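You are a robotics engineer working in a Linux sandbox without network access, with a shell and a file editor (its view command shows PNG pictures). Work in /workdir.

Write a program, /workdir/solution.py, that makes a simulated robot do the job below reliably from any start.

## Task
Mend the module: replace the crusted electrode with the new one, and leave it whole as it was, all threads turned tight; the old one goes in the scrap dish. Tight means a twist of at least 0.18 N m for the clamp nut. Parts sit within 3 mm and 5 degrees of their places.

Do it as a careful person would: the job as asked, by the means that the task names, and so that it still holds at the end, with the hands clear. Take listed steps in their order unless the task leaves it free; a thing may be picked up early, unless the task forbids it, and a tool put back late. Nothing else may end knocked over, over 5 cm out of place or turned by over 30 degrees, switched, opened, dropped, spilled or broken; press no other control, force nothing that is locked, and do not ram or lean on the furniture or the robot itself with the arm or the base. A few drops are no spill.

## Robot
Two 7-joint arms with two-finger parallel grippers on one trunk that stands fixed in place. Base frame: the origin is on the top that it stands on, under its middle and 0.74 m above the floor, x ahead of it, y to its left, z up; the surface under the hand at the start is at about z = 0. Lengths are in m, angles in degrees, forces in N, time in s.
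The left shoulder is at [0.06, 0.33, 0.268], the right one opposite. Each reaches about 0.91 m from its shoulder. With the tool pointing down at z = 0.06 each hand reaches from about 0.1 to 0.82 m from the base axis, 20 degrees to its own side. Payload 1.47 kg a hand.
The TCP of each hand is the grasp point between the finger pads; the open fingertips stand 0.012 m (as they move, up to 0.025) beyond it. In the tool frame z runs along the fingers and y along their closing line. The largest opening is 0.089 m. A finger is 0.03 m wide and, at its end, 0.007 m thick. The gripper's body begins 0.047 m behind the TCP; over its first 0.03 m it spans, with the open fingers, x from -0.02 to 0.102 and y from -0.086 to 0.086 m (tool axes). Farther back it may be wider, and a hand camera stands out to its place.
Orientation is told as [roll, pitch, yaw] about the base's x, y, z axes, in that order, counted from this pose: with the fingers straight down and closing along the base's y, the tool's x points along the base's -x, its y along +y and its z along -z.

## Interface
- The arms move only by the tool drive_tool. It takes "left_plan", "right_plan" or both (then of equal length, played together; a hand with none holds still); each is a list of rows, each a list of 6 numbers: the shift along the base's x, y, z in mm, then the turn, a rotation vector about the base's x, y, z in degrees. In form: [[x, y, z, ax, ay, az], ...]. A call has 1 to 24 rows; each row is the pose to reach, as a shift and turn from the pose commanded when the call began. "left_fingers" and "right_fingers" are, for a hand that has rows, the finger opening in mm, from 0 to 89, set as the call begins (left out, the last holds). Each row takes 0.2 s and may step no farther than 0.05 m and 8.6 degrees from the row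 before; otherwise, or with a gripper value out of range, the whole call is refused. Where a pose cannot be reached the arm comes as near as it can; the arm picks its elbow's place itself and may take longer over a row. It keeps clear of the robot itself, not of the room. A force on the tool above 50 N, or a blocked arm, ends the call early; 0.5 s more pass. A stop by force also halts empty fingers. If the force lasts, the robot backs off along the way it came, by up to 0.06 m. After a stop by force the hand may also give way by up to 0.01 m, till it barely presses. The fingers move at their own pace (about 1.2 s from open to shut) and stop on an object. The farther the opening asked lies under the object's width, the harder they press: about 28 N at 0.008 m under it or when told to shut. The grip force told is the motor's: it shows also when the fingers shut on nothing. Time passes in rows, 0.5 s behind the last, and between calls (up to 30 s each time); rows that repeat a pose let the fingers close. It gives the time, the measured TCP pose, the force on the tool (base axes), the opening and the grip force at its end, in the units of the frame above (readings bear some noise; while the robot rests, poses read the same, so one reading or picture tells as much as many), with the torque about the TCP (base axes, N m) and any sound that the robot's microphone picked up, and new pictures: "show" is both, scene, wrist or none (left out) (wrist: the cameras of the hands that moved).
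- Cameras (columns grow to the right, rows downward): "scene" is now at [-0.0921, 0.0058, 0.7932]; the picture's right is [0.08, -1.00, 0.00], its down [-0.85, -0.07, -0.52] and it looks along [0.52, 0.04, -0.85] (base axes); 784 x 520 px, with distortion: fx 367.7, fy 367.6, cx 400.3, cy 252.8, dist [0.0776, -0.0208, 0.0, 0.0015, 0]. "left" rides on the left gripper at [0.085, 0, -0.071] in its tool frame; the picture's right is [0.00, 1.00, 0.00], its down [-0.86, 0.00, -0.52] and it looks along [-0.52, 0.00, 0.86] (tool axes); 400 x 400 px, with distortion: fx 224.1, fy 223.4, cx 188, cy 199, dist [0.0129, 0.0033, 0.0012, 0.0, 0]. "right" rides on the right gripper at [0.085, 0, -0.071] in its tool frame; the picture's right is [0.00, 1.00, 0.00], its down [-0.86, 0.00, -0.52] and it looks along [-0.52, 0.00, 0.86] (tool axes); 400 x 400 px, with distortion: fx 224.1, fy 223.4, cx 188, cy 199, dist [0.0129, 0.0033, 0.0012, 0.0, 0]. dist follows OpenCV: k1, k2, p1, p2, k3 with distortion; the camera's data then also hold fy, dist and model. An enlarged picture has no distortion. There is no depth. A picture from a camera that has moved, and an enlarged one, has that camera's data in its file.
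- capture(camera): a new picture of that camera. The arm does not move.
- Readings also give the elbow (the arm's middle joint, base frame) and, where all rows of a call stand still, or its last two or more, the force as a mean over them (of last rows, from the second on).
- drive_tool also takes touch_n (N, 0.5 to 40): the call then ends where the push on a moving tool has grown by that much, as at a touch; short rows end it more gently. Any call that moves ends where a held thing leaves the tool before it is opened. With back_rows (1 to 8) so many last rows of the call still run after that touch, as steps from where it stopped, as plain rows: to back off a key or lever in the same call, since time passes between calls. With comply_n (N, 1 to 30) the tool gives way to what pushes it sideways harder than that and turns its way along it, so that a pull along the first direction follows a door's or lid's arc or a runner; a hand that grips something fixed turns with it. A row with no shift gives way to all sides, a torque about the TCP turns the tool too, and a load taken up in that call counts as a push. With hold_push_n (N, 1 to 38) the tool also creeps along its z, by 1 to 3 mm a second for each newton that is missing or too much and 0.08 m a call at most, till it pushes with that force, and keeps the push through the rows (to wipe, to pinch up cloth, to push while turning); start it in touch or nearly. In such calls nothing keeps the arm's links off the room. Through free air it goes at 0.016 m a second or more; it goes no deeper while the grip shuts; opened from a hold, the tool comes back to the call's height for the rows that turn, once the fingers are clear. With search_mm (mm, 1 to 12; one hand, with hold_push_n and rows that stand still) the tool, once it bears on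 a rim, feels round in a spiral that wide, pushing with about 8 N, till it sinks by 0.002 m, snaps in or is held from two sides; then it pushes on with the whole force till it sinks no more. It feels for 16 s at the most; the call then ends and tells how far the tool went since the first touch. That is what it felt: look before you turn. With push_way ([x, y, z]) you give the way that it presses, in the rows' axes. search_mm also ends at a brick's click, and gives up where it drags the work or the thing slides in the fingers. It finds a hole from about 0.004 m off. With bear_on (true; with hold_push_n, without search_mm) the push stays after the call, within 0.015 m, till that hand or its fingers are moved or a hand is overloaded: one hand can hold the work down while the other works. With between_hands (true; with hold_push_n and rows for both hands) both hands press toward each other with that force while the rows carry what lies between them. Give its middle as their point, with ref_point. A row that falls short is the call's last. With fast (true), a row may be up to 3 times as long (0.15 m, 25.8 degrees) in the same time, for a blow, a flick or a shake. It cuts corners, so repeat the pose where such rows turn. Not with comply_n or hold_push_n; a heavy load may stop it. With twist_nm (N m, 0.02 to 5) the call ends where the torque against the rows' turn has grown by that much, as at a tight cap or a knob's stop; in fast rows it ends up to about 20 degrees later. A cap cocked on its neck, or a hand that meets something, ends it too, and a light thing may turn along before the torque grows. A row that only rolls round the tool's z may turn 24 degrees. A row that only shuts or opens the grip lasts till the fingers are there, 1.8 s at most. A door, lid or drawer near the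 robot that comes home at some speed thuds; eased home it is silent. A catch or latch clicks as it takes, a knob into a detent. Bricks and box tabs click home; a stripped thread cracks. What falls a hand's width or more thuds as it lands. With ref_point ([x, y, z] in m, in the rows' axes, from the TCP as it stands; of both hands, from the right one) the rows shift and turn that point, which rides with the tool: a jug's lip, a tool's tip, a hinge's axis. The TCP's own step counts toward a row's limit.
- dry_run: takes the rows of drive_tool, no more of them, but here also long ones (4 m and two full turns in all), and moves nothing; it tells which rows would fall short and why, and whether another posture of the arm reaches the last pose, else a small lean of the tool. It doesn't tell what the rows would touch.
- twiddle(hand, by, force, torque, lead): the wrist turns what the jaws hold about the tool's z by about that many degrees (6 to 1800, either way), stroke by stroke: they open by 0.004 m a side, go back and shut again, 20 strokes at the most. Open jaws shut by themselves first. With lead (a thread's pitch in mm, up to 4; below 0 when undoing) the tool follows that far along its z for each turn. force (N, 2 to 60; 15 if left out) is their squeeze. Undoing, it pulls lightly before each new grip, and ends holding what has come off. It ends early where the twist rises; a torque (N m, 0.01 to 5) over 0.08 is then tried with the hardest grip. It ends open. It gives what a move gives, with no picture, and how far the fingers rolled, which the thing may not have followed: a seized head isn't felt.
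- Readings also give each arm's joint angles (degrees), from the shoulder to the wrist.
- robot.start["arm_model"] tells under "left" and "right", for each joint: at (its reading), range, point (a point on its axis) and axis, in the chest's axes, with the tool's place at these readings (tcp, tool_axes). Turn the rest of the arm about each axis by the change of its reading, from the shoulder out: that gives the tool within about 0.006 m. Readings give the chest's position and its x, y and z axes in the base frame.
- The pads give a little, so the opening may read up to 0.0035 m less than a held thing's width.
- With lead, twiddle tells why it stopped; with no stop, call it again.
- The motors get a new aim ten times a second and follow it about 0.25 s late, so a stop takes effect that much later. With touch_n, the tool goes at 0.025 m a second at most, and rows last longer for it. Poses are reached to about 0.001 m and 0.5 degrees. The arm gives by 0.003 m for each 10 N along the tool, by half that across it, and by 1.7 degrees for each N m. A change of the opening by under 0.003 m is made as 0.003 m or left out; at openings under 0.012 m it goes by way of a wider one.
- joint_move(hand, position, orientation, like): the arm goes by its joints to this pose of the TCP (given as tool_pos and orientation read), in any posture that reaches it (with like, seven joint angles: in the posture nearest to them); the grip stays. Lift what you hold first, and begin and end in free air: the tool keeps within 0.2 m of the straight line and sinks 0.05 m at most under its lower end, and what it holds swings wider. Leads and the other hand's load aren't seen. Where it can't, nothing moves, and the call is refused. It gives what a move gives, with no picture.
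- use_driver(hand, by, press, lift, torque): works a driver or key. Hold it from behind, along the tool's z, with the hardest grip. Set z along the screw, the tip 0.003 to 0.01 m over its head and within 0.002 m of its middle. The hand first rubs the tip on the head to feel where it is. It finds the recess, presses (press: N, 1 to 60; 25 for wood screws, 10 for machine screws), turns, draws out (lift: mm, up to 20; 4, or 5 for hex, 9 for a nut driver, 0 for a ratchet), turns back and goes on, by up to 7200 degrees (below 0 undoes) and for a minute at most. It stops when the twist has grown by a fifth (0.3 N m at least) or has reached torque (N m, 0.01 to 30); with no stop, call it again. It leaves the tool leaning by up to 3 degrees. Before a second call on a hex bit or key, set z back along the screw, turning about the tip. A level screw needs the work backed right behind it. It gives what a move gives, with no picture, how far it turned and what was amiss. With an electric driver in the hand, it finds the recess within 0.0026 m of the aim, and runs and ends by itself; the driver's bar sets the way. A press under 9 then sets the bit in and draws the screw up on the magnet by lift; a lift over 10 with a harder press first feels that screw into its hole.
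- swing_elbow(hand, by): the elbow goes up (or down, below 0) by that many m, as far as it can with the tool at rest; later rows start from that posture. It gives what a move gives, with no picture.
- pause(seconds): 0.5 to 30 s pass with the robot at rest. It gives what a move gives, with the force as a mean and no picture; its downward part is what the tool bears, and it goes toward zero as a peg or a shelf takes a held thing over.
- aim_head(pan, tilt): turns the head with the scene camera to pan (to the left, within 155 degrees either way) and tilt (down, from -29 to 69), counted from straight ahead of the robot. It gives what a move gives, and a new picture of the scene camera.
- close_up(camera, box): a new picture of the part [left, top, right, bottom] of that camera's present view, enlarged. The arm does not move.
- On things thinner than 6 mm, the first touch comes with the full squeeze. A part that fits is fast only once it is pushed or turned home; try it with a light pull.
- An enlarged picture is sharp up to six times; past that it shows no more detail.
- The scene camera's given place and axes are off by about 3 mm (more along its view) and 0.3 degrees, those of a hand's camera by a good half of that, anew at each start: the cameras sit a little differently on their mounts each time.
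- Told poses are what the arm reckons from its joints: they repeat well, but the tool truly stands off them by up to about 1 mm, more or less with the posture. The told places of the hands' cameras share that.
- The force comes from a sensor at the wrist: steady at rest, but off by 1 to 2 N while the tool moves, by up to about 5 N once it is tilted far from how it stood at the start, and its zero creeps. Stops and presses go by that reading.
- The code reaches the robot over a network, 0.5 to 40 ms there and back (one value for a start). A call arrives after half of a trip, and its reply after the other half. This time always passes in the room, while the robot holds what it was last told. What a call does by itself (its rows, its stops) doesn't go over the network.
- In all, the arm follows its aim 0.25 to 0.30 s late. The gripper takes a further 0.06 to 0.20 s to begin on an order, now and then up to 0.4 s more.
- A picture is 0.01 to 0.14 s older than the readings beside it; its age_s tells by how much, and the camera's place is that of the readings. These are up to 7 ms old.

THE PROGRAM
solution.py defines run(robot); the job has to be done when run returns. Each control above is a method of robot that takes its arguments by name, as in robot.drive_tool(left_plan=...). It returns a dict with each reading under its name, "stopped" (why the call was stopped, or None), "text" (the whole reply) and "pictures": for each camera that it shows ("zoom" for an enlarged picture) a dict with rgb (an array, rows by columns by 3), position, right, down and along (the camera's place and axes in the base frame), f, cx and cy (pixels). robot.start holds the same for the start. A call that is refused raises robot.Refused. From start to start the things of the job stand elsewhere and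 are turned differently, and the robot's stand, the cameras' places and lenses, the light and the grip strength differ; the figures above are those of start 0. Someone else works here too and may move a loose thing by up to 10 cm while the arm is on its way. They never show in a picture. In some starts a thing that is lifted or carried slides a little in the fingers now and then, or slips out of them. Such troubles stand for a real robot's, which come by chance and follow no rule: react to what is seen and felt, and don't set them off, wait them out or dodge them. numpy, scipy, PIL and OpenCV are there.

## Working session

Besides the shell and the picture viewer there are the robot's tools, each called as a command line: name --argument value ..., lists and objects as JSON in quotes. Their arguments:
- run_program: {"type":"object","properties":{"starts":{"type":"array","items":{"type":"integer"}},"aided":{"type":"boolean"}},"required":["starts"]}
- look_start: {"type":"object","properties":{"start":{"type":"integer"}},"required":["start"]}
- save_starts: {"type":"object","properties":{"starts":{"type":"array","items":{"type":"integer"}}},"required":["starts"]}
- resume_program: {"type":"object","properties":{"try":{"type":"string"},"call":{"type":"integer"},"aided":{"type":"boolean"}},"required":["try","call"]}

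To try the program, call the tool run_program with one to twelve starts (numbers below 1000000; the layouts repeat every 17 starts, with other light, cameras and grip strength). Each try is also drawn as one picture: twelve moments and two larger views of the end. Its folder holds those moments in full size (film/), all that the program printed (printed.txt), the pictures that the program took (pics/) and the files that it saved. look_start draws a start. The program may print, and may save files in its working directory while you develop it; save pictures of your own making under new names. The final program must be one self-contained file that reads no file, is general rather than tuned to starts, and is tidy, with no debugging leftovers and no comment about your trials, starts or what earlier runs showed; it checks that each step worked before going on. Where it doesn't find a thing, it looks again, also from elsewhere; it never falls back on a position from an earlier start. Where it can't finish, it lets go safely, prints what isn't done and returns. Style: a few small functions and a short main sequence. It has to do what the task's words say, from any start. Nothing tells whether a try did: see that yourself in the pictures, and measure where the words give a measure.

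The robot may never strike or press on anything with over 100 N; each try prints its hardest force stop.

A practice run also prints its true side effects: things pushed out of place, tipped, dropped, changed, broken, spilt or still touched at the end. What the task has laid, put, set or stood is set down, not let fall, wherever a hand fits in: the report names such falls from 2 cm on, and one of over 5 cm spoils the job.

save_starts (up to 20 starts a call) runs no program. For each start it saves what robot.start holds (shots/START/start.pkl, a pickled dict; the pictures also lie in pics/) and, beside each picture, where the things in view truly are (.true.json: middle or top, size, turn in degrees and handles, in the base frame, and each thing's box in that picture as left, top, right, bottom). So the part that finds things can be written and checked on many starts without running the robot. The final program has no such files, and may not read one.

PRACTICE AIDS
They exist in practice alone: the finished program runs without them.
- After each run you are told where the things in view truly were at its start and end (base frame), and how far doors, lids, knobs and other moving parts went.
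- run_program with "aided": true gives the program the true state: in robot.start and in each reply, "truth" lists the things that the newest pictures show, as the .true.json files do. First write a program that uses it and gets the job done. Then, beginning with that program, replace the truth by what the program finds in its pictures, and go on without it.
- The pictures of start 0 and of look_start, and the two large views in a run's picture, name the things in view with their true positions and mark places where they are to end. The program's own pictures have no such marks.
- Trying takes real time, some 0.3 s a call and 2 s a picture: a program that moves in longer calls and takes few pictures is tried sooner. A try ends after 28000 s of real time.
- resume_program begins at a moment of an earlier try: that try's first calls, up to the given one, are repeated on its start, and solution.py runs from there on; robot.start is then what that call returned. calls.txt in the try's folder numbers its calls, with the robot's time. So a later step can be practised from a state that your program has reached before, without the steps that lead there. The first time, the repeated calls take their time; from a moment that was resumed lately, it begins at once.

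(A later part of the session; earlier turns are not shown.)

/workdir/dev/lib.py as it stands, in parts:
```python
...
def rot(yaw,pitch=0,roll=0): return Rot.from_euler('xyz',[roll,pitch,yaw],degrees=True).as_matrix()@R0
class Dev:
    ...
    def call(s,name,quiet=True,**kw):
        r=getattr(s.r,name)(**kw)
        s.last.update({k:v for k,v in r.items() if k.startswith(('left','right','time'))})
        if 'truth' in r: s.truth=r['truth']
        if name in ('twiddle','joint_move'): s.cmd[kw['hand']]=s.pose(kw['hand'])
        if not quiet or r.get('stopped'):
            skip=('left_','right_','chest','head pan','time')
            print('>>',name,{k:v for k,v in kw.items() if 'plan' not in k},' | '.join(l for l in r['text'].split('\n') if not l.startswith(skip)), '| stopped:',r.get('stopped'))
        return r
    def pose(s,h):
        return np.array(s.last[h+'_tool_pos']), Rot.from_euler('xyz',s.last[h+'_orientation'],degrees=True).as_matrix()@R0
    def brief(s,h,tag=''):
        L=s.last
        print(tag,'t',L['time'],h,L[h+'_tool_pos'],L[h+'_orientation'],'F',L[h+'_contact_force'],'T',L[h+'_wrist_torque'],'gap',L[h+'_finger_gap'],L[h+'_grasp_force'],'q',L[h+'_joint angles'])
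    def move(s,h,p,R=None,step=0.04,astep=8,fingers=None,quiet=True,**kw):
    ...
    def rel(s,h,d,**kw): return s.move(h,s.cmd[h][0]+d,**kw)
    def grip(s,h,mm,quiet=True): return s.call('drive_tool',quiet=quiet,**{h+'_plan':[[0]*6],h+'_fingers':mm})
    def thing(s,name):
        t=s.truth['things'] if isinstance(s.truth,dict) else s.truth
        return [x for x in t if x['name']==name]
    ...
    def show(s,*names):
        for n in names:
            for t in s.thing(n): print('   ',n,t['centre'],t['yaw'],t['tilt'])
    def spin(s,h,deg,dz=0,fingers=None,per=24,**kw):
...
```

run_program --starts '[29,30,31,32,33,40]' --aided true

```text
start 29: the program ran to its end; ended at 10 s after 8 calls; force stops 0; side effects: none; picture: runs/009_start29/film.png
truly, at the start (base frame, m): electrode module middle [0.171, -0.092, 0.061], turned -88.0 degrees; sodium electrode middle [0.169, -0.036, 0.076], turned -88.0 degrees; new electrode middle [0.182, 0.113, 0.023], turned 97.0 degrees; chloride electrode middle [0.171, -0.092, 0.076], turned -88.0 degrees; calcium electrode middle [0.172, -0.12, 0.076], turned -88.0 degrees; reference electrode middle [0.173, -0.148, 0.076], turned -88.0 degrees; clamp bar middle [0.171, -0.092, 0.105], turned -88.0 degrees; clamp nut middle [0.168, -0.004, 0.119], turned -88.0 degrees; clamp nut middle [0.174, -0.18, 0.119], turned -88.0 degrees; electrode cover middle [0.171, -0.092, 0.1], turned -88.0 degrees; crusted electrode middle [0.17, -0.064, 0.076], turned -88.0 degrees; dish top [0.289, -0.304, 0.004], turned 137.0 degrees; module leaflet middle [0.548, -0.325, 0.133], turned -70.0 degrees; scrap dish middle [0.289, -0.304, 0.013], turned 137.0 degrees
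truly, at the end (base frame, m): electrode module middle [0.171, -0.092, 0.061], turned -88.0 degrees; sodium electrode middle [0.169, -0.036, 0.076], turned -88.0 degrees; new electrode middle [0.182, 0.113, 0.023], turned 97.0 degrees; chloride electrode middle [0.171, -0.092, 0.076], turned -88.0 degrees; calcium electrode middle [0.172, -0.12, 0.076], turned -88.0 degrees; reference electrode middle [0.173, -0.148, 0.076], turned -88.0 degrees; clamp bar middle [0.171, -0.092, 0.105], turned -88.0 degrees; clamp nut middle [0.168, -0.004, 0.119], turned -88.0 degrees; clamp nut middle [0.174, -0.18, 0.119], turned -88.0 degrees; electrode cover middle [0.171, -0.092, 0.1], turned -88.0 degrees; crusted electrode middle [0.17, -0.064, 0.076], turned -88.0 degrees; dish top [0.289, -0.304, 0.004], turned 137.0 degrees; module leaflet middle [0.548, -0.325, 0.133], turned -70.0 degrees

start 30: the program ran to its end; ended at 14 s after 8 calls; force stops 0; side effects: none; picture: runs/009_start30/film.png
truly, at the start (base frame, m): electrode module middle [0.534, 0.06, 0.061], turned 168.0 degrees; sodium electrode middle [0.589, 0.048, 0.076], turned 168.0 degrees; new electrode middle [0.854, 0.133, 0.023], turned 51.0 degrees; chloride electrode middle [0.534, 0.06, 0.076], turned 168.0 degrees; calcium electrode middle [0.507, 0.066, 0.076], turned 168.0 degrees; reference electrode middle [0.479, 0.072, 0.076], turned 168.0 degrees; clamp bar middle [0.534, 0.06, 0.105], turned 168.0 degrees; clamp nut middle [0.62, 0.041, 0.119], turned 168.0 degrees; clamp nut middle [0.448, 0.079, 0.119], turned 168.0 degrees; electrode cover middle [0.534, 0.06, 0.1], turned 168.0 degrees; crusted electrode middle [0.561, 0.054, 0.076], turned 168.0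 degrees; dish top [0.282, 0.16, 0.004], turned -94.0 degrees; scrap dish middle [0.282, 0.16, 0.013], turned -94.0 degrees; module leaflet middle [0.574, -0.183, 0.133], turned 177.0 degrees
truly, at the end (base frame, m): electrode module middle [0.534, 0.06, 0.061], turned 168.0 degrees; sodium electrode middle [0.589, 0.048, 0.076], turned 168.0 degrees; new electrode middle [0.854, 0.133, 0.023], turned 51.0 degrees; chloride electrode middle [0.534, 0.06, 0.076], turned 168.0 degrees; calcium electrode middle [0.507, 0.066, 0.076], turned 168.0 degrees; reference electrode middle [0.479, 0.072, 0.076], turned 168.0 degrees; clamp bar middle [0.534, 0.06, 0.105], turned 168.0 degrees; clamp nut middle [0.62, 0.041, 0.119], turned 168.0 degrees; clamp nut middle [0.448, 0.079, 0.119], turned 168.0 degrees; electrode cover middle [0.534, 0.06, 0.1], turned 168.0 degrees; crusted electrode middle [0.561, 0.054, 0.076], turned 168.0 degrees; dish top [0.282, 0.16, 0.004], turned -94.0 degrees

start 31: the program ran to its end; ended at 14 s after 8 calls; force stops 0; side effects: none; picture: runs/009_start31/film.png
truly, at the start (base frame, m): electrode module middle [0.475, 0.149, 0.061], turned -156.0 degrees; sodium electrode middle [0.526, 0.172, 0.076], turned -156.0 degrees; new electrode middle [0.849, -0.05, 0.023], turned -171.0 degrees; chloride electrode middle [0.475, 0.149, 0.076], turned -156.0 degrees; calcium electrode middle [0.45, 0.138, 0.076], turned -156.0 degrees; reference electrode middle [0.424, 0.126, 0.076], turned -156.0 degrees; clamp bar middle [0.475, 0.149, 0.105], turned -156.0 degrees; clamp nut middle [0.555, 0.185, 0.119], turned -156.0 degrees; clamp nut middle [0.395, 0.113, 0.119], turned -156.0 degrees; electrode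 cover middle [0.475, 0.149, 0.1], turned -156.0 degrees; crusted electrode middle [0.501, 0.161, 0.076], turned -156.0 degrees; dish top [0.161, 0.047, 0.004], turned 174.0 degrees; module leaflet middle [0.445, -0.264, 0.133], turned -162.0 degrees; scrap dish middle [0.161, 0.047, 0.013], turned 174.0 degrees
truly, at the end (base frame, m): electrode module middle [0.475, 0.149, 0.061], turned -156.0 degrees; sodium electrode middle [0.526, 0.172, 0.076], turned -156.0 degrees; new electrode middle [0.849, -0.05, 0.023], turned -171.0 degrees; chloride electrode middle [0.475, 0.149, 0.076], turned -156.0 degrees; calcium electrode middle [0.45, 0.138, 0.076], turned -156.0 degrees; reference electrode middle [0.424, 0.126, 0.076], turned -156.0 degrees; clamp bar middle [0.475, 0.149, 0.105], turned -156.0 degrees; clamp nut middle [0.555, 0.185, 0.119], turned -156.0 degrees; clamp nut middle [0.395, 0.113, 0.119], turned -156.0 degrees; electrode cover middle [0.475, 0.149, 0.1], turned -156.0 degrees; crusted electrode middle [0.501, 0.161, 0.076], turned -156.0 degrees; dish top [0.161, 0.047, 0.004], turned 174.0 degrees; module leaflet middle [0.445, -0.264, 0.133], turned -162.0 degrees

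start 32: the program ran to its end; ended at 10 s after 8 calls; force stops 0; side effects: none; picture: runs/009_start32/film.png
truly, at the start (base frame, m): electrode module middle [0.416, 0.22, 0.061], turned -91.0 degrees; sodium electrode middle [0.417, 0.276, 0.076], turned -91.0 degrees; new electrode middle [0.481, 0.434, 0.023], turned 67.0 degrees; chloride electrode middle [0.416, 0.22, 0.076], turned -91.0 degrees; calcium electrode middle [0.416, 0.192, 0.076], turned -91.0 degrees; reference electrode middle [0.415, 0.164, 0.076], turned -91.0 degrees; clamp bar middle [0.416, 0.22, 0.105], turned -91.0 degrees; clamp nut middle [0.418, 0.308, 0.119], turned -91.0 degrees; clamp nut middle [0.415, 0.132, 0.119], turned -91.0 degrees; electrode cover middle [0.416, 0.22, 0.1], turned -91.0 degrees; crusted electrode middle [0.417, 0.248, 0.076], turned -91.0 degrees; dish top [0.16, -0.024, 0.004], turned -154.0 degrees; module leaflet middle [0.498, -0.061, 0.133], turned -138.0 degrees; scrap dish middle [0.16, -0.024, 0.013], turned -154.0 degrees
truly, at the end (base frame, m): electrode module middle [0.416, 0.22, 0.061], turned -91.0 degrees; sodium electrode middle [0.417, 0.276, 0.076], turned -91.0 degrees; new electrode middle [0.481, 0.434, 0.023], turned 67.0 degrees; chloride electrode middle [0.416, 0.22, 0.076], turned -91.0 degrees; calcium electrode middle [0.416, 0.192, 0.076], turned -91.0 degrees; reference electrode middle [0.415, 0.164, 0.076], turned -91.0 degrees; clamp bar middle [0.416, 0.22, 0.105], turned -91.0 degrees; clamp nut middle [0.418, 0.308, 0.119], turned -91.0 degrees; clamp nut middle [0.415, 0.132, 0.119], turned -91.0 degrees; electrode cover middle [0.416, 0.22, 0.1], turned -91.0 degrees; crusted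 electrode middle [0.417, 0.248, 0.076], turned -91.0 degrees; dish top [0.16, -0.024, 0.004], turned -154.0 degrees

start 33: the program ran to its end; ended at 14 s after 8 calls; force stops 0; side effects: none; picture: runs/009_start33/film.png
truly, at the start (base frame, m): electrode module middle [0.463, -0.09, 0.061], turned 8.0 degrees; sodium electrode middle [0.407, -0.097, 0.076], turned 8.0 degrees; new electrode middle [0.116, -0.159, 0.023], turned -14.0 degrees; chloride electrode middle [0.463, -0.09, 0.076], turned 8.0 degrees; calcium electrode middle [0.491, -0.086, 0.076], turned 8.0 degrees; reference electrode middle [0.518, -0.082, 0.076], turned 8.0 degrees; clamp bar middle [0.463, -0.09, 0.105], turned 8.0 degrees; clamp nut middle [0.376, -0.102, 0.119], turned 8.0 degrees; clamp nut middle [0.55, -0.078, 0.119], turned 8.0 degrees; electrode cover middle [0.463, -0.09, 0.1], turned 8.0 degrees; crusted electrode middle [0.435, -0.094, 0.076], turned 8.0 degrees; dish top [0.677, 0.073, 0.004], turned -32.0 degrees; module leaflet middle [0.343, 0.15, 0.133], turned 13.0 degrees; scrap dish middle [0.677, 0.073, 0.013], turned -32.0 degrees
truly, at the end (base frame, m): electrode module middle [0.463, -0.09, 0.061], turned 8.0 degrees; sodium electrode middle [0.407, -0.097, 0.076], turned 8.0 degrees; new electrode middle [0.116, -0.159, 0.023], turned -14.0 degrees; chloride electrode middle [0.463, -0.09, 0.076], turned 8.0 degrees; calcium electrode middle [0.491, -0.086, 0.076], turned 8.0 degrees; reference electrode middle [0.518, -0.082, 0.076], turned 8.0 degrees; clamp bar middle [0.463, -0.09, 0.105], turned 8.0 degrees; clamp nut middle [0.376, -0.102, 0.119], turned 8.0 degrees; clamp nut middle [0.55, -0.078, 0.119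], turned 8.0 degrees; electrode cover middle [0.463, -0.09, 0.1], turned 8.0 degrees; crusted electrode middle [0.435, -0.094, 0.076], turned 8.0 degrees; dish top [0.677, 0.073, 0.004], turned -32.0 degrees; module leaflet middle [0.343, 0.15, 0.133], turned 13.0 degrees

start 40: the program ran to its end; ended at 11 s after 8 calls; force stops 0; side effects: none; picture: runs/009_start40/film.png
truly, at the start (base frame, m): electrode module middle [0.361, 0.211, 0.061], turned -120.0 degrees; sodium electrode middle [0.388, 0.26, 0.076], turned -120.0 degrees; new electrode middle [0.534, 0.315, 0.023], turned 70.0 degrees; chloride electrode middle [0.361, 0.211, 0.076], turned -120.0 degrees; calcium electrode middle [0.347, 0.187, 0.076], turned -120.0 degrees; reference electrode middle [0.333, 0.162, 0.076], turned -120.0 degrees; clamp bar middle [0.36, 0.211, 0.105], turned -120.0 degrees; clamp nut middle [0.404, 0.287, 0.119], turned -120.0 degrees; clamp nut middle [0.317, 0.135, 0.119], turned -120.0 degrees; electrode cover middle [0.361, 0.211, 0.1], turned -120.0 degrees; crusted electrode middle [0.374, 0.235, 0.076], turned -120.0 degrees; dish top [0.201, -0.086, 0.004], turned -136.0 degrees; module leaflet middle [0.502, -0.034, 0.133], turned -131.0 degrees; scrap dish middle [0.201, -0.086, 0.013], turned -136.0 degrees
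truly, at the end (base frame, m): electrode module middle [0.361, 0.211, 0.061], turned -120.0 degrees; sodium electrode middle [0.388, 0.26, 0.076], turned -120.0 degrees; new electrode middle [0.534, 0.315, 0.023], turned 70.0 degrees; chloride electrode middle [0.361, 0.211, 0.076], turned -120.0 degrees; calcium electrode middle [0.347, 0.187, 0.076], turned -120.0 degrees; reference electrode middle [0.333, 0.162, 0.076], turned -120.0 degrees; clamp bar middle [0.36, 0.211, 0.105], turned -120.0 degrees; clamp nut middle [0.404, 0.287, 0.119], turned -120.0 degrees; clamp nut middle [0.317, 0.135, 0.119], turned -120.0 degrees; electrode cover middle [0.361, 0.211, 0.1], turned -120.0 degrees; crusted electrode middle [0.374, 0.235, 0.076], turned -120.0 degrees; dish top [0.201, -0.086, 0.004], turned -136.0 degrees
```

```bash
cd /workdir; python3 - <<'E'
import pickle,glob,numpy as np
from PIL import Image
W=Image.new('RGB',(1584,520*3))
for i,s in enumerate([29,18,26]):
    d=pickle.load(open(glob.glob(f'runs/*_start{s}/survey.pkl')[0],'rb'))
    W.paste(Image.fromarray(d['scene']['rgb']),(0,520*i)); W.paste(Image.fromarray(d['left']['rgb']),(784,520*i)); W.paste(Image.fromarray(d['right']['rgb']),(1184,520*i))
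    print(d['last']['right_joint angles'],d['left']['f'],d['left']['cx'],d['left']['dist'],d['scene']['position'])
W.save('/tmp/m.png')
E
```

```text
[-6.2, -29.0, 3.9, 106.9, 1.9, 101.9, 87.5] 224.1 188.0 [0.0129 0.0033 0.0012 0.     0.    ] [-9.580e-02 -1.000e-04  7.892e-01]
[-91.7, -56.1, 37.6, 102.8, 36.2, 121.0, 42.2] 224.1 188.0 [0.0129 0.0033 0.0012 0.     0.    ] [-9.560e-02  1.000e-04  7.893e-01]
[-91.7, -55.8, 37.8, 102.7, 36.2, 121.0, 42.3] 224.1 188.0 [0.0129 0.0033 0.0012 0.     0.    ] [-9.560e-02  1.000e-04  7.893e-01]
```

View /tmp/m.png

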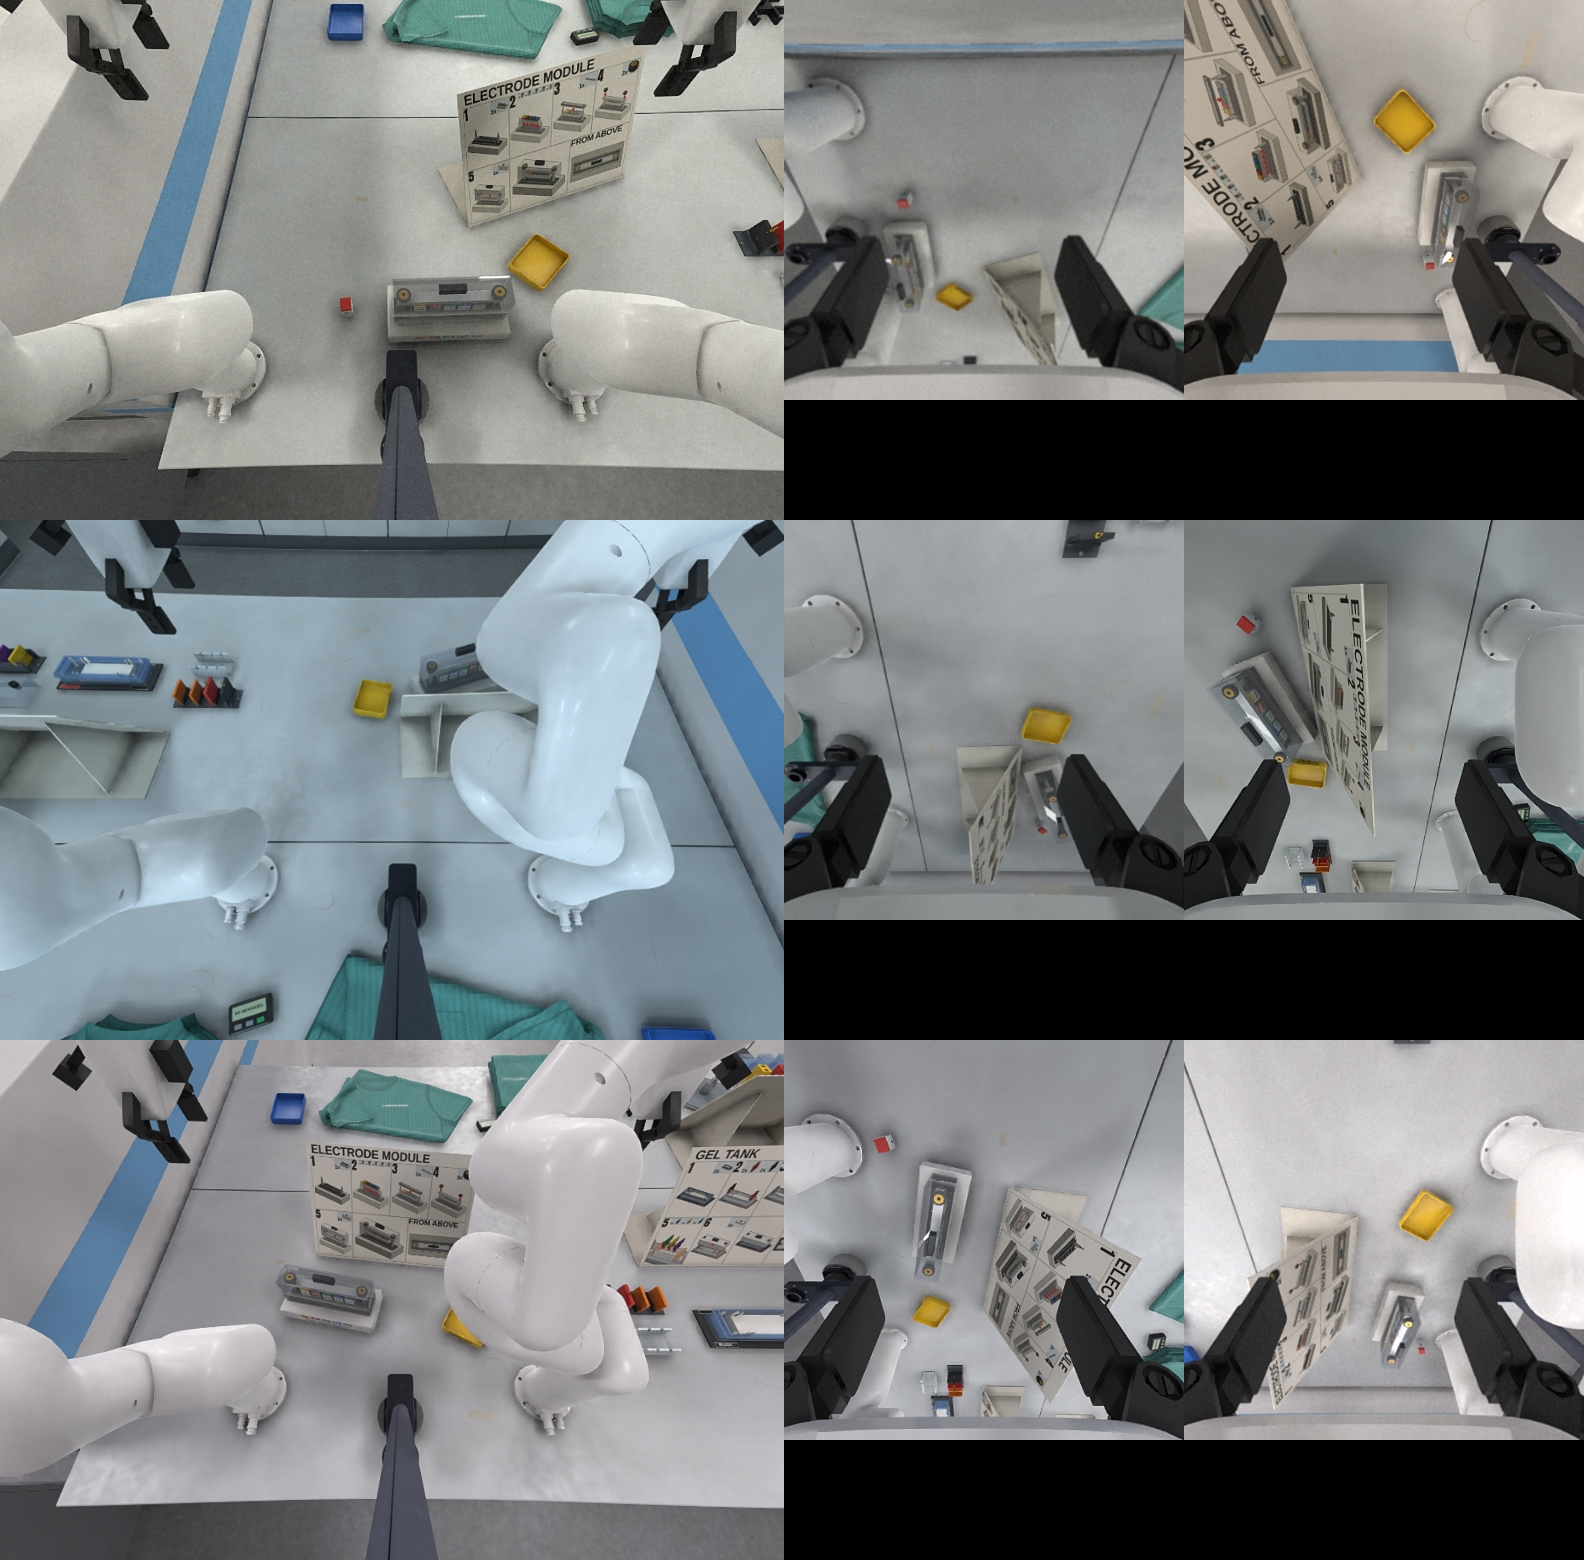

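```bash
cd /workdir; python3 - <<'E'
s=open('dev/lib.py').read()
s=s.replace("if not quiet or r.get('stopped'):","if not quiet or (r.get('stopped') and 'as much as was asked' not in r['stopped']):")
s=s.replace("skip=('left_','right_','chest','head pan','time')","skip=('left_','right_','chest','head pan','time','left joints','right joints','stopped')")
s=s.replace(",'q',L[h+'_joint angles'])",",'q7',L[h+'_joint angles'][6])")
open('dev/lib.py','w').write(s)
E
cat > dev/e6.py <<'E'
def run(robot):
    D=Dev(robot); h='left'
    p=np.array([0.5638,-0.0577,0])
    D.move(h,p+[0,0,0.155])
    for off in (0,0.0007,0.0012,0.002):
        D.move(h,p+[off,0,0.153]); D.rel(h,[0,0,-0.016],step=0.001,touch_n=3); D.brief(h,f'off {off}'); D.rel(h,[0,0,0.155-D.cmd[h][0][2]])
    D.move(h,p+[0.003,0,0.153]); D.rel(h,[0,0,-0.016],step=0.001,touch_n=3); D.brief(h,'off 3')
    D.call('drive_tool',quiet=False,left_plan=[[0]*6]*3,hold_push_n=6,search_mm=4); D.cmd[h]=D.pose(h); D.brief(h,'search'); D.show('clamp nut')
    R=D.cmd[h][1]
    for i in range(8):
        z=D.pose(h)[0][2]
        if i==0: D.spin(h,-300,hold_push_n=4,twist_nm=0.15,quiet=False)
        else: D.spin(h,-300,dz=-0.0008,twist_nm=0.15,per=24 if i<5 else 12.5,quiet=False)
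        D.brief(h,'turn'); D.show('clamp nut')
        if D.last['left_joint angles'][6]>-100: break
        D.grip(h,36); z=D.pose(h)[0][2]; D.spin(h,300); D.move(h,p+[0,0,z],rot(-42.8)); D.grip(h,22); D.brief(h,'grip')
    D.call('pause',seconds=0.5); D.brief(h)
    for i in range(6):
        D.spin(h,-4); D.brief(h,'more'); D.show('clamp nut','electrode module')
E
cat dev/lib.py dev/e6.py > solution.py
```

```text
(no output)
```

resume_program --try "005_start0" --call 82 --aided true

```text
start 0: the program ran to its end; ended at 386 s after 44 calls; force stops 0; side effects: em nut0 is still touched; picture: runs/010_start0/film.png
truly, at the start (base frame, m): electrode module middle [0.478, -0.039, 0.061], turned 167.0 degrees; sodium electrode middle [0.533, -0.051, 0.076], turned 167.0 degrees; new electrode middle [0.732, 0.093, 0.023], turned -27.0 degrees; chloride electrode middle [0.478, -0.039, 0.076], turned 167.0 degrees; calcium electrode middle [0.451, -0.033, 0.076], turned 167.0 degrees; reference electrode middle [0.424, -0.027, 0.076], turned 167.0 degrees; clamp bar middle [0.478, -0.039, 0.105], turned 167.0 degrees; clamp nut middle [0.564, -0.058, 0.119], turned 167.0 degrees; clamp nut middle [0.392, -0.02, 0.119], turned 167.0 degrees; electrode cover middle [0.478, -0.039, 0.1], turned 167.0 degrees; crusted electrode middle [0.506, -0.045, 0.076], turned 167.0 degrees; dish top [0.226, -0.074, 0.004], turned 142.0 degrees; module leaflet middle [0.558, -0.283, 0.133], turned -166.0 degrees; scrap dish middle [0.226, -0.074, 0.013], turned 142.0 degrees
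truly, at the end (base frame, m): electrode module middle [0.479, -0.056, 0.061], turned 159.0 degrees; sodium electrode middle [0.531, -0.076, 0.076], turned 159.0 degrees; new electrode middle [0.732, 0.093, 0.023], turned -27.0 degrees; chloride electrode middle [0.479, -0.056, 0.076], turned 159.0 degrees; calcium electrode middle [0.453, -0.045, 0.076], turned 159.0 degrees; reference electrode middle [0.427, -0.036, 0.076], turned 159.0 degrees; clamp bar middle [0.478, -0.056, 0.105], turned 159.0 degrees; clamp nut middle [0.561, -0.088, 0.122], turned -172.0 degrees; clamp nut middle [0.33, 0.079, 0.008], turned 168.0 degrees; electrode cover middle [0.479, 0.16, 0.055], turned 167.0 degrees; crusted electrode middle [0.505, -0.066, 0.076], turned 159.0 degrees; dish top [0.226, -0.074, 0.004], turned 142.0 degrees; module leaflet middle [0.558, -0.283, 0.133], turned -166.0 degrees; scrap dish middle [0.226, -0.074, 0.013], turned 142.0 degrees
 157.8
>> drive_tool {'twist_nm': 0.15}  | stopped: None
turn t 371.8 left [0.5641, -0.0578, 0.1366] [0.0, 0.1, 17.5] F [-1.2, 0.4, 8.2] T [0.19, 0.14, 0.03] gap 0.0268 16.2 q7 -121.8
    clamp nut [0.564, -0.058, 0.122] 123.0 0
    clamp nut [0.33, 0.079, 0.008] 168.0 0
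grip t 378.3 left [0.5642, -0.0518, 0.1321] [0.2, 0.7, -42.2] F [-4.5, 8.1, 2.5] T [0.09, -0.02, -0.21] gap 0.0216 0.0 q7 157.8
>> drive_tool {'twist_nm': 0.15}  | stopped: stopped in row 6 (left hand): the torque grew by the amount asked; the commanded pose is now the measured one
turn t 379.9 left [0.5692, -0.0503, 0.1319] [0.0, 0.4, -139.3] F [-0.3, -0.9, 0.0] T [0.12, -0.05, -0.01] gap 0.022 0.0 q7 67.5
    clamp nut [0.561, -0.088, 0.122] -173.0 0
    clamp nut [0.33, 0.079, 0.008] 168.0 0
 t 380.9 left [0.5692, -0.0501, 0.1316] [-0.1, 0.4, -139.4] F [-0.4, -0.8, 0.1] T [0.11, -0.06, -0.02] gap 0.022 0.0 q7 67.5
more t 381.7 left [0.5691, -0.0503, 0.1315] [-0.1, 0.3, -143.1] F [0.1, 0.1, 0.2] T [-0.03, 0.02, 0.0] gap 0.022 0.0 q7 64.0
    clamp nut [0.561, -0.088, 0.122] -173.0 0
    clamp nut [0.33, 0.079, 0.008] 168.0 0
    electrode module [0.479, -0.056, 0.061] 159.0 0
more t 382.4 left [0.57, -0.0504, 0.1314] [-0.1, 0.4, -147.1] F [0.0, -0.7, 0.4] T [0.09, 0.0, -0.01] gap 0.022 0.0 q7 60.3
    clamp nut [0.561, -0.088, 0.122] -173.0 0
    clamp nut [0.33, 0.079, 0.008] 168.0 0
    electrode module [0.479, -0.056, 0.061] 159.0 0
more t 383.2 left [0.5699, -0.0504, 0.1311] [-0.2, 0.4, -151.2] F [-0.2, -0.5, 0.2] T [0.06, -0.03, -0.02] gap 0.022 0.0 q7 56.6
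    clamp nut [0.561, -0.088, 0.122] -173.0 0
    clamp nut [0.33, 0.079, 0.008] 168.0 0
    electrode module [0.479, -0.056, 0.061] 159.0 0
more t 384.0 left [0.5699, -0.0504, 0.1311] [-0.2, 0.4, -155.0] F [-0.2, -0.8, 0.0] T [0.1, -0.03, -0.01] gap 0.022 0.0 q7 53.0
    clamp nut [0.561, -0.088, 0.122] -173.0 0
    clamp nut [0.33, 0.079, 0.008] 168.0 0
    electrode module [0.479, -0.056, 0.061] 159.0 0
more t 384.7 left [0.5702, -0.0501, 0.1311] [-0.2, 0.4, -159.1] F [0.8, 0.1, 0.4] T [0.03, -0.01, 0.02] gap 0.022 0.0 q7 49.3
    clamp nut [0.561, -0.088, 0.122] -173.0 0
    clamp nut [0.33, 0.079, 0.008] 168.0 0
    electrode module [0.479, -0.056, 0.061] 159.0 0
more t 385.5 left [0.5704, -0.0498, 0.131] [-0.2, 0.5, -163.2] F [1.2, 1.8, 0.7] T [0.0, -0.04, 0.02] gap 0.0216 0.0 q7 45.5
    clamp nut [0.561, -0.088, 0.122] -172.0 0
    clamp nut [0.33, 0.079, 0.008] 168.0 0
    electrode module [0.479, -0.056, 0.061] 159.0 0
```

```bash
cd /workdir; R=$(ls -d runs/* | tail -1); cut -c1-330 $R/printed.txt | grep -v "0.33, 0.079" | head -60
```

```text
off 0 t 316.1 left [0.5638, -0.0581, 0.149] [-0.2, -0.2, -43.0] F [0.3, -0.1, 0.3] T [0.07, -0.01, -0.02] gap 0.0273 16.6 q7 153.8
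off 0.0007 t 319.7 left [0.5646, -0.0576, 0.1491] [-0.2, -0.2, -43.0] F [-0.7, -0.5, 0.5] T [0.13, -0.03, -0.01] gap 0.0273 16.0 q7 153.8
off 0.0012 t 323.2 left [0.5647, -0.0576, 0.1489] [-0.2, -0.2, -43.0] F [-0.9, -0.2, 0.3] T [0.09, -0.05, -0.01] gap 0.0273 16.6 q7 153.8
off 0.002 t 326.4 left [0.5662, -0.0586, 0.1504] [-0.2, -0.2, -43.0] F [-0.6, -0.1, 0.6] T [0.02, -0.06, -0.01] gap 0.0273 16.5 q7 154.1
off 3 t 329.7 left [0.567, -0.0571, 0.1502] [-0.2, -0.2, -43.0] F [0.1, -0.3, 0.9] T [0.04, 0.01, 0.0] gap 0.0273 16.1 q7 153.9
>> drive_tool {'hold_push_n': 6, 'search_mm': 4} the left tool went since the first touch: [-0.0033, 0.0001, -0.0053] | stopped: stopped in row 3 (left hand): it sank and bears again, or is held from two sides; the commanded pose is now the measured one
search t 334.5 left [0.5641, -0.0573, 0.1452] [0.1, -0.3, -42.9] F [0.4, -0.1, 0.7] T [0.04, -0.02, 0.03] gap 0.0273 16.2 q7 154.1
    clamp nut [0.564, -0.058, 0.125] -117.0 0
>> drive_tool {'hold_push_n': 4, 'twist_nm': 0.15}  | stopped: None
turn t 338.0 left [0.5637, -0.0579, 0.1442] [-0.1, -0.5, 16.8] F [-0.7, 1.4, 4.7] T [-0.1, 0.09, 0.03] gap 0.0273 16.0 q7 -122.8
    clamp nut [0.564, -0.058, 0.124] -57.0 0
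grip t 345.4 left [0.5638, -0.0572, 0.1407] [0.2, 0.1, -42.4] F [-0.2, -0.7, 0.1] T [0.06, 0.01, -0.01] gap 0.0268 16.5 q7 158.0
>> drive_tool {'twist_nm': 0.15}  | stopped: None
turn t 348.6 left [0.5637, -0.0581, 0.1398] [0.0, 0.2, 17.3] F [2.2, -4.1, 0.1] T [0.17, 0.03, 0.01] gap 0.0268 16.5 q7 -122.3
    clamp nut [0.564, -0.058, 0.124] 2.0 0
grip t 355.0 left [0.5644, -0.0577, 0.1369] [0.0, 0.0, -42.6] F [1.1, -2.5, 1.8] T [0.0, 0.07, 0.0] gap 0.0268 18.6 q7 157.2
>> drive_tool {'twist_nm': 0.15}  | stopped: None
turn t 359.0 left [0.5646, -0.0578, 0.1367] [0.1, 0.2, 17.2] F [3.5, -4.7, 1.1] T [0.18, 0.05, 0.03] gap 0.0268 18.4 q7 -122.5
    clamp nut [0.564, -0.058, 0.123] 62.0 0
grip t 367.0 left [0.5642, -0.0573, 0.1369] [-0.1, 0.2, -42.5] F [-2.5, 0.5, 7.7] T [0.13, 0.06, -0.02] gap 0.0268 16.5 q7 157.8
>> drive_tool {'twist_nm': 0.15}  | stopped: None
turn t 371.8 left [0.5641, -0.0578, 0.1366] [0.0, 0.1, 17.5] F [-1.2, 0.4, 8.2] T [0.19, 0.14, 0.03] gap 0.0268 16.2 q7 -121.8
    clamp nut [0.564, -0.058, 0.122] 123.0 0
grip t 378.3 left [0.5642, -0.0518, 0.1321] [0.2, 0.7, -42.2] F [-4.5, 8.1, 2.5] T [0.09, -0.02, -0.21] gap 0.0216 0.0 q7 157.8
>> drive_tool {'twist_nm': 0.15}  | stopped: stopped in row 6 (left hand): the torque grew by the amount asked; the commanded pose is now the measured one
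turn t 379.9 left [0.5692, -0.0503, 0.1319] [0.0, 0.4, -139.3] F [-0.3, -0.9, 0.0] T [0.12, -0.05, -0.01] gap 0.022 0.0 q7 67.5
    clamp nut [0.561, -0.088, 0.122] -173.0 0
 t 380.9 left [0.5692, -0.0501, 0.1316] [-0.1, 0.4, -139.4] F [-0.4, -0.8, 0.1] T [0.11, -0.06, -0.02] gap 0.022 0.0 q7 67.5
more t 381.7 left [0.5691, -0.0503, 0.1315] [-0.1, 0.3, -143.1] F [0.1, 0.1, 0.2] T [-0.03, 0.02, 0.0] gap 0.022 0.0 q7 64.0
    clamp nut [0.561, -0.088, 0.122] -173.0 0
    electrode module [0.479, -0.056, 0.061] 159.0 0
more t 382.4 left [0.57, -0.0504, 0.1314] [-0.1, 0.4, -147.1] F [0.0, -0.7, 0.4] T [0.09, 0.0, -0.01] gap 0.022 0.0 q7 60.3
    clamp nut [0.561, -0.088, 0.122] -173.0 0
    electrode module [0.479, -0.056, 0.061] 159.0 0
more t 383.2 left [0.5699, -0.0504, 0.1311] [-0.2, 0.4, -151.2] F [-0.2, -0.5, 0.2] T [0.06, -0.03, -0.02] gap 0.022 0.0 q7 56.6
    clamp nut [0.561, -0.088, 0.122] -173.0 0
    electrode module [0.479, -0.056, 0.061] 159.0 0
more t 384.0 left [0.5699, -0.0504, 0.1311] [-0.2, 0.4, -155.0] F [-0.2, -0.8, 0.0] T [0.1, -0.03, -0.01] gap 0.022 0.0 q7 53.0
    clamp nut [0.561, -0.088, 0.122] -173.0 0
    electrode module [0.479, -0.056, 0.061] 159.0 0
more t 384.7 left [0.5702, -0.0501, 0.1311] [-0.2, 0.4, -159.1] F [0.8, 0.1, 0.4] T [0.03, -0.01, 0.02] gap 0.022 0.0 q7 49.3
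    clamp nut [0.561, -0.088, 0.122] -173.0 0
    electrode module [0.479, -0.056, 0.061] 159.0 0
more t 385.5 left [0.5704, -0.0498, 0.131] [-0.2, 0.5, -163.2] F [1.2, 1.8, 0.7] T [0.0, -0.04, 0.02] gap 0.0216 0.0 q7 45.5
    clamp nut [0.561, -0.088, 0.122] -172.0 0
    electrode module [0.479, -0.056, 0.061] 159.0 0
```

```bash
cd /workdir; cat >> dev/lib.py <<'E'
    def go(s,h,p,R=None,tol=0.0004,n=4,**kw):
        R=s.pose(h)[1] if R is None else R
        for i in range(n):
            s.cmd[h]=s.pose(h); s.move(h,p,R,**kw)
            e=np.linalg.norm(s.pose(h)[0]-p); a=np.degrees(Rot.from_matrix(s.pose(h)[1]@R.T).magnitude())
            if e<tol and a<0.2: break
        print('   go',i+1,round(e*1000,2),round(a,2))
E
cat > dev/e6.py <<'E'
def run(robot):
    D=Dev(robot); h='left'
    p=np.array([0.564,-0.0576,0]); R=rot(-42.8)
    D.go(h,p+[0,0,0.153],R)
    D.call('drive_tool',quiet=False,left_plan=[[0]*6]*3,hold_push_n=6,search_mm=4); D.brief(h,'search'); 
    z=D.pose(h)[0][2]
    for i in range(9):
        if i==0: r=D.spin(h,-300,hold_push_n=3,twist_nm=0.1)
        else: r=D.spin(h,-300,dz=-0.0008,twist_nm=0.1)
        z-=0.0008
        D.brief(h,'turn'); print([(t['centre'][2],t['yaw']) for t in D.thing('clamp nut')])
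        if r['stopped']: break
        D.grip(h,36); D.spin(h,300); D.go(h,p+[0,0,z],R,n=1); D.grip(h,22); D.brief(h,'grip')
    D.call('pause',seconds=0.5); D.brief(h)
    for i in range(10):
        r=D.spin(h,-2,quiet=False); D.brief(h,'more'); print([(t['centre'][2],t['yaw']) for t in D.thing('clamp nut')])
    D.grip(h,36); D.grip(h,10)
    for i in range(12):
        r=D.spin(h,1); print('undo',D.last['left_wrist_torque'][2],D.last['left_orientation'][2],[(t['centre'][2],t['yaw']) for t in D.thing('clamp nut')])
    D.call('twiddle',quiet=False,hand=h,by=180,torque=0.25,lead=1.0); D.brief(h); print([(t['centre'][2],t['yaw']) for t in D.thing('clamp nut')])
    D.grip(h,10)
    for i in range(20):
        r=D.spin(h,-2); print('over',D.last['left_wrist_torque'][2],D.last['left_orientation'][2],[(t['centre'][2],t['yaw']) for t in D.thing('clamp nut')],D.thing('electrode module')[0]['yaw'],[k for k in r if 'sound' in k])
E
cat dev/lib.py dev/e6.py > solution.py
```

```text
(no output)
```

resume_program --try "005_start0" --call 82 --aided true

```text
start 0: the program ran to its end; ended at 452 s after 88 calls; force stops 0; side effects: em nut0 is still touched; picture: runs/011_start0/film.png
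truly, at the start (base frame, m): electrode module middle [0.478, -0.039, 0.061], turned 167.0 degrees; sodium electrode middle [0.533, -0.051, 0.076], turned 167.0 degrees; new electrode middle [0.732, 0.093, 0.023], turned -27.0 degrees; chloride electrode middle [0.478, -0.039, 0.076], turned 167.0 degrees; calcium electrode middle [0.451, -0.033, 0.076], turned 167.0 degrees; reference electrode middle [0.424, -0.027, 0.076], turned 167.0 degrees; clamp bar middle [0.478, -0.039, 0.105], turned 167.0 degrees; clamp nut middle [0.564, -0.058, 0.119], turned 167.0 degrees; clamp nut middle [0.392, -0.02, 0.119], turned 167.0 degrees; electrode cover middle [0.478, -0.039, 0.1], turned 167.0 degrees; crusted electrode middle [0.506, -0.045, 0.076], turned 167.0 degrees; dish top [0.226, -0.074, 0.004], turned 142.0 degrees; module leaflet middle [0.558, -0.283, 0.133], turned -166.0 degrees; scrap dish middle [0.226, -0.074, 0.013], turned 142.0 degrees
truly, at the end (base frame, m): electrode module middle [0.478, -0.039, 0.061], turned 167.0 degrees; sodium electrode middle [0.533, -0.051, 0.076], turned 167.0 degrees; new electrode middle [0.732, 0.093, 0.023], turned -27.0 degrees; chloride electrode middle [0.478, -0.039, 0.076], turned 167.0 degrees; calcium electrode middle [0.451, -0.033, 0.076], turned 167.0 degrees; reference electrode middle [0.424, -0.027, 0.076], turned 167.0 degrees; clamp bar middle [0.478, -0.039, 0.105], turned 167.0 degrees; clamp nut middle [0.564, -0.058, 0.119], turned -142.0 degrees; clamp nut middle [0.33, 0.079, 0.008], turned 168.0 degrees; electrode cover middle [0.479, 0.16, 0.055], turned 167.0 degrees; crusted electrode middle [0.506, -0.045, 0.076], turned 167.0 degrees; dish top [0.226, -0.074, 0.004], turned 142.0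 degrees; module leaflet middle [0.558, -0.283, 0.133], turned -166.0 degrees; scrap dish middle [0.226, -0.074, 0.013], turned 142.0 degrees
ore t 411.4 left [0.5653, -0.0565, 0.1399] [0.1, 0.1, -120.9] F [0.0, -1.0, 0.2] T [0.07, -0.18, 0.28] gap 0.0275 17.3 q7 84.5
[(0.119, -131.0), (0.008, 168.0)]
>> drive_tool {}  | stopped: None
more t 412.2 left [0.5654, -0.0563, 0.1399] [0.2, 0.3, -122.7] F [1.6, 0.9, -0.1] T [0.06, -0.12, 0.26] gap 0.0275 17.4 q7 82.9
[(0.119, -131.0), (0.008, 168.0)]
undo -0.19 -122.5 [(0.119, -131.0), (0.008, 168.0)]
undo -0.17 -121.8 [(0.119, -131.0), (0.008, 168.0)]
undo -0.16 -120.4 [(0.119, -131.0), (0.008, 168.0)]
undo -0.1 -119.6 [(0.119, -131.0), (0.008, 168.0)]
undo -0.27 -118.7 [(0.119, -131.0), (0.008, 168.0)]
undo -0.31 -117.9 [(0.119, -131.0), (0.008, 168.0)]
undo -0.29 -116.9 [(0.119, -131.0), (0.008, 168.0)]
undo -0.28 -115.8 [(0.119, -130.0), (0.008, 168.0)]
undo -0.23 -114.6 [(0.119, -129.0), (0.008, 168.0)]
undo -0.28 -113.9 [(0.119, -128.0), (0.008, 168.0)]
undo -0.21 -112.7 [(0.119, -127.0), (0.008, 168.0)]
undo -0.25 -111.9 [(0.119, -127.0), (0.008, 168.0)]
>> twiddle {'hand': 'left', 'by': 180, 'torque': 0.25, 'lead': 1.0} fingers rolled: 0.0 | strokes: 2 | stopped: the twist at the wrist rose to the torque asked for
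 t 435.4 left [0.5649, -0.0574, 0.1392] [0.4, 0.1, -112.7] F [-0.3, -0.5, 0.2] T [0.07, -0.06, -0.02] gap 0.0411 0.1 q7 92.5
[(0.119, -128.0), (0.008, 168.0)]
over 0.35 -114.1 [(0.119, -130.0), (0.008, 168.0)] 167.0 []
over 0.3 -116.1 [(0.119, -131.0), (0.008, 168.0)] 167.0 []
over 0.39 -118.1 [(0.119, -133.0), (0.008, 168.0)] 167.0 []
over 0.35 -120.0 [(0.119, -134.0), (0.008, 168.0)] 167.0 []
over 0.37 -121.9 [(0.119, -135.0), (0.008, 168.0)] 167.0 []
over 0.4 -123.8 [(0.119, -137.0), (0.008, 168.0)] 167.0 []
over 0.49 -125.6 [(0.119, -138.0), (0.008, 168.0)] 167.0 []
over 0.52 -127.6 [(0.119, -140.0), (0.008, 168.0)] 167.0 []
over 0.44 -129.8 [(0.119, -141.0), (0.008, 168.0)] 167.0 []
over 0.43 -131.8 [(0.119, -141.0), (0.008, 168.0)] 167.0 []
over 0.34 -133.8 [(0.119, -141.0), (0.008, 168.0)] 167.0 []
over 0.31 -135.9 [(0.119, -141.0), (0.008, 168.0)] 167.0 []
over 0.25 -138.1 [(0.119, -142.0), (0.008, 168.0)] 167.0 []
over 0.3 -140.1 [(0.119, -142.0), (0.008, 168.0)] 167.0 []
over 0.28 -142.2 [(0.119, -142.0), (0.008, 168.0)] 167.0 []
over 0.26 -144.1 [(0.119, -142.0), (0.008, 168.0)] 167.0 []
over 0.23 -146.2 [(0.119, -142.0), (0.008, 168.0)] 167.0 []
over 0.21 -148.1 [(0.119, -142.0), (0.008, 168.0)] 167.0 []
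over 0.19 -150.0 [(0.119, -142.0), (0.008, 168.0)] 167.0 []
over 0.13 -152.0 [(0.119, -142.0), (0.008, 168.0)] 167.0 []
```

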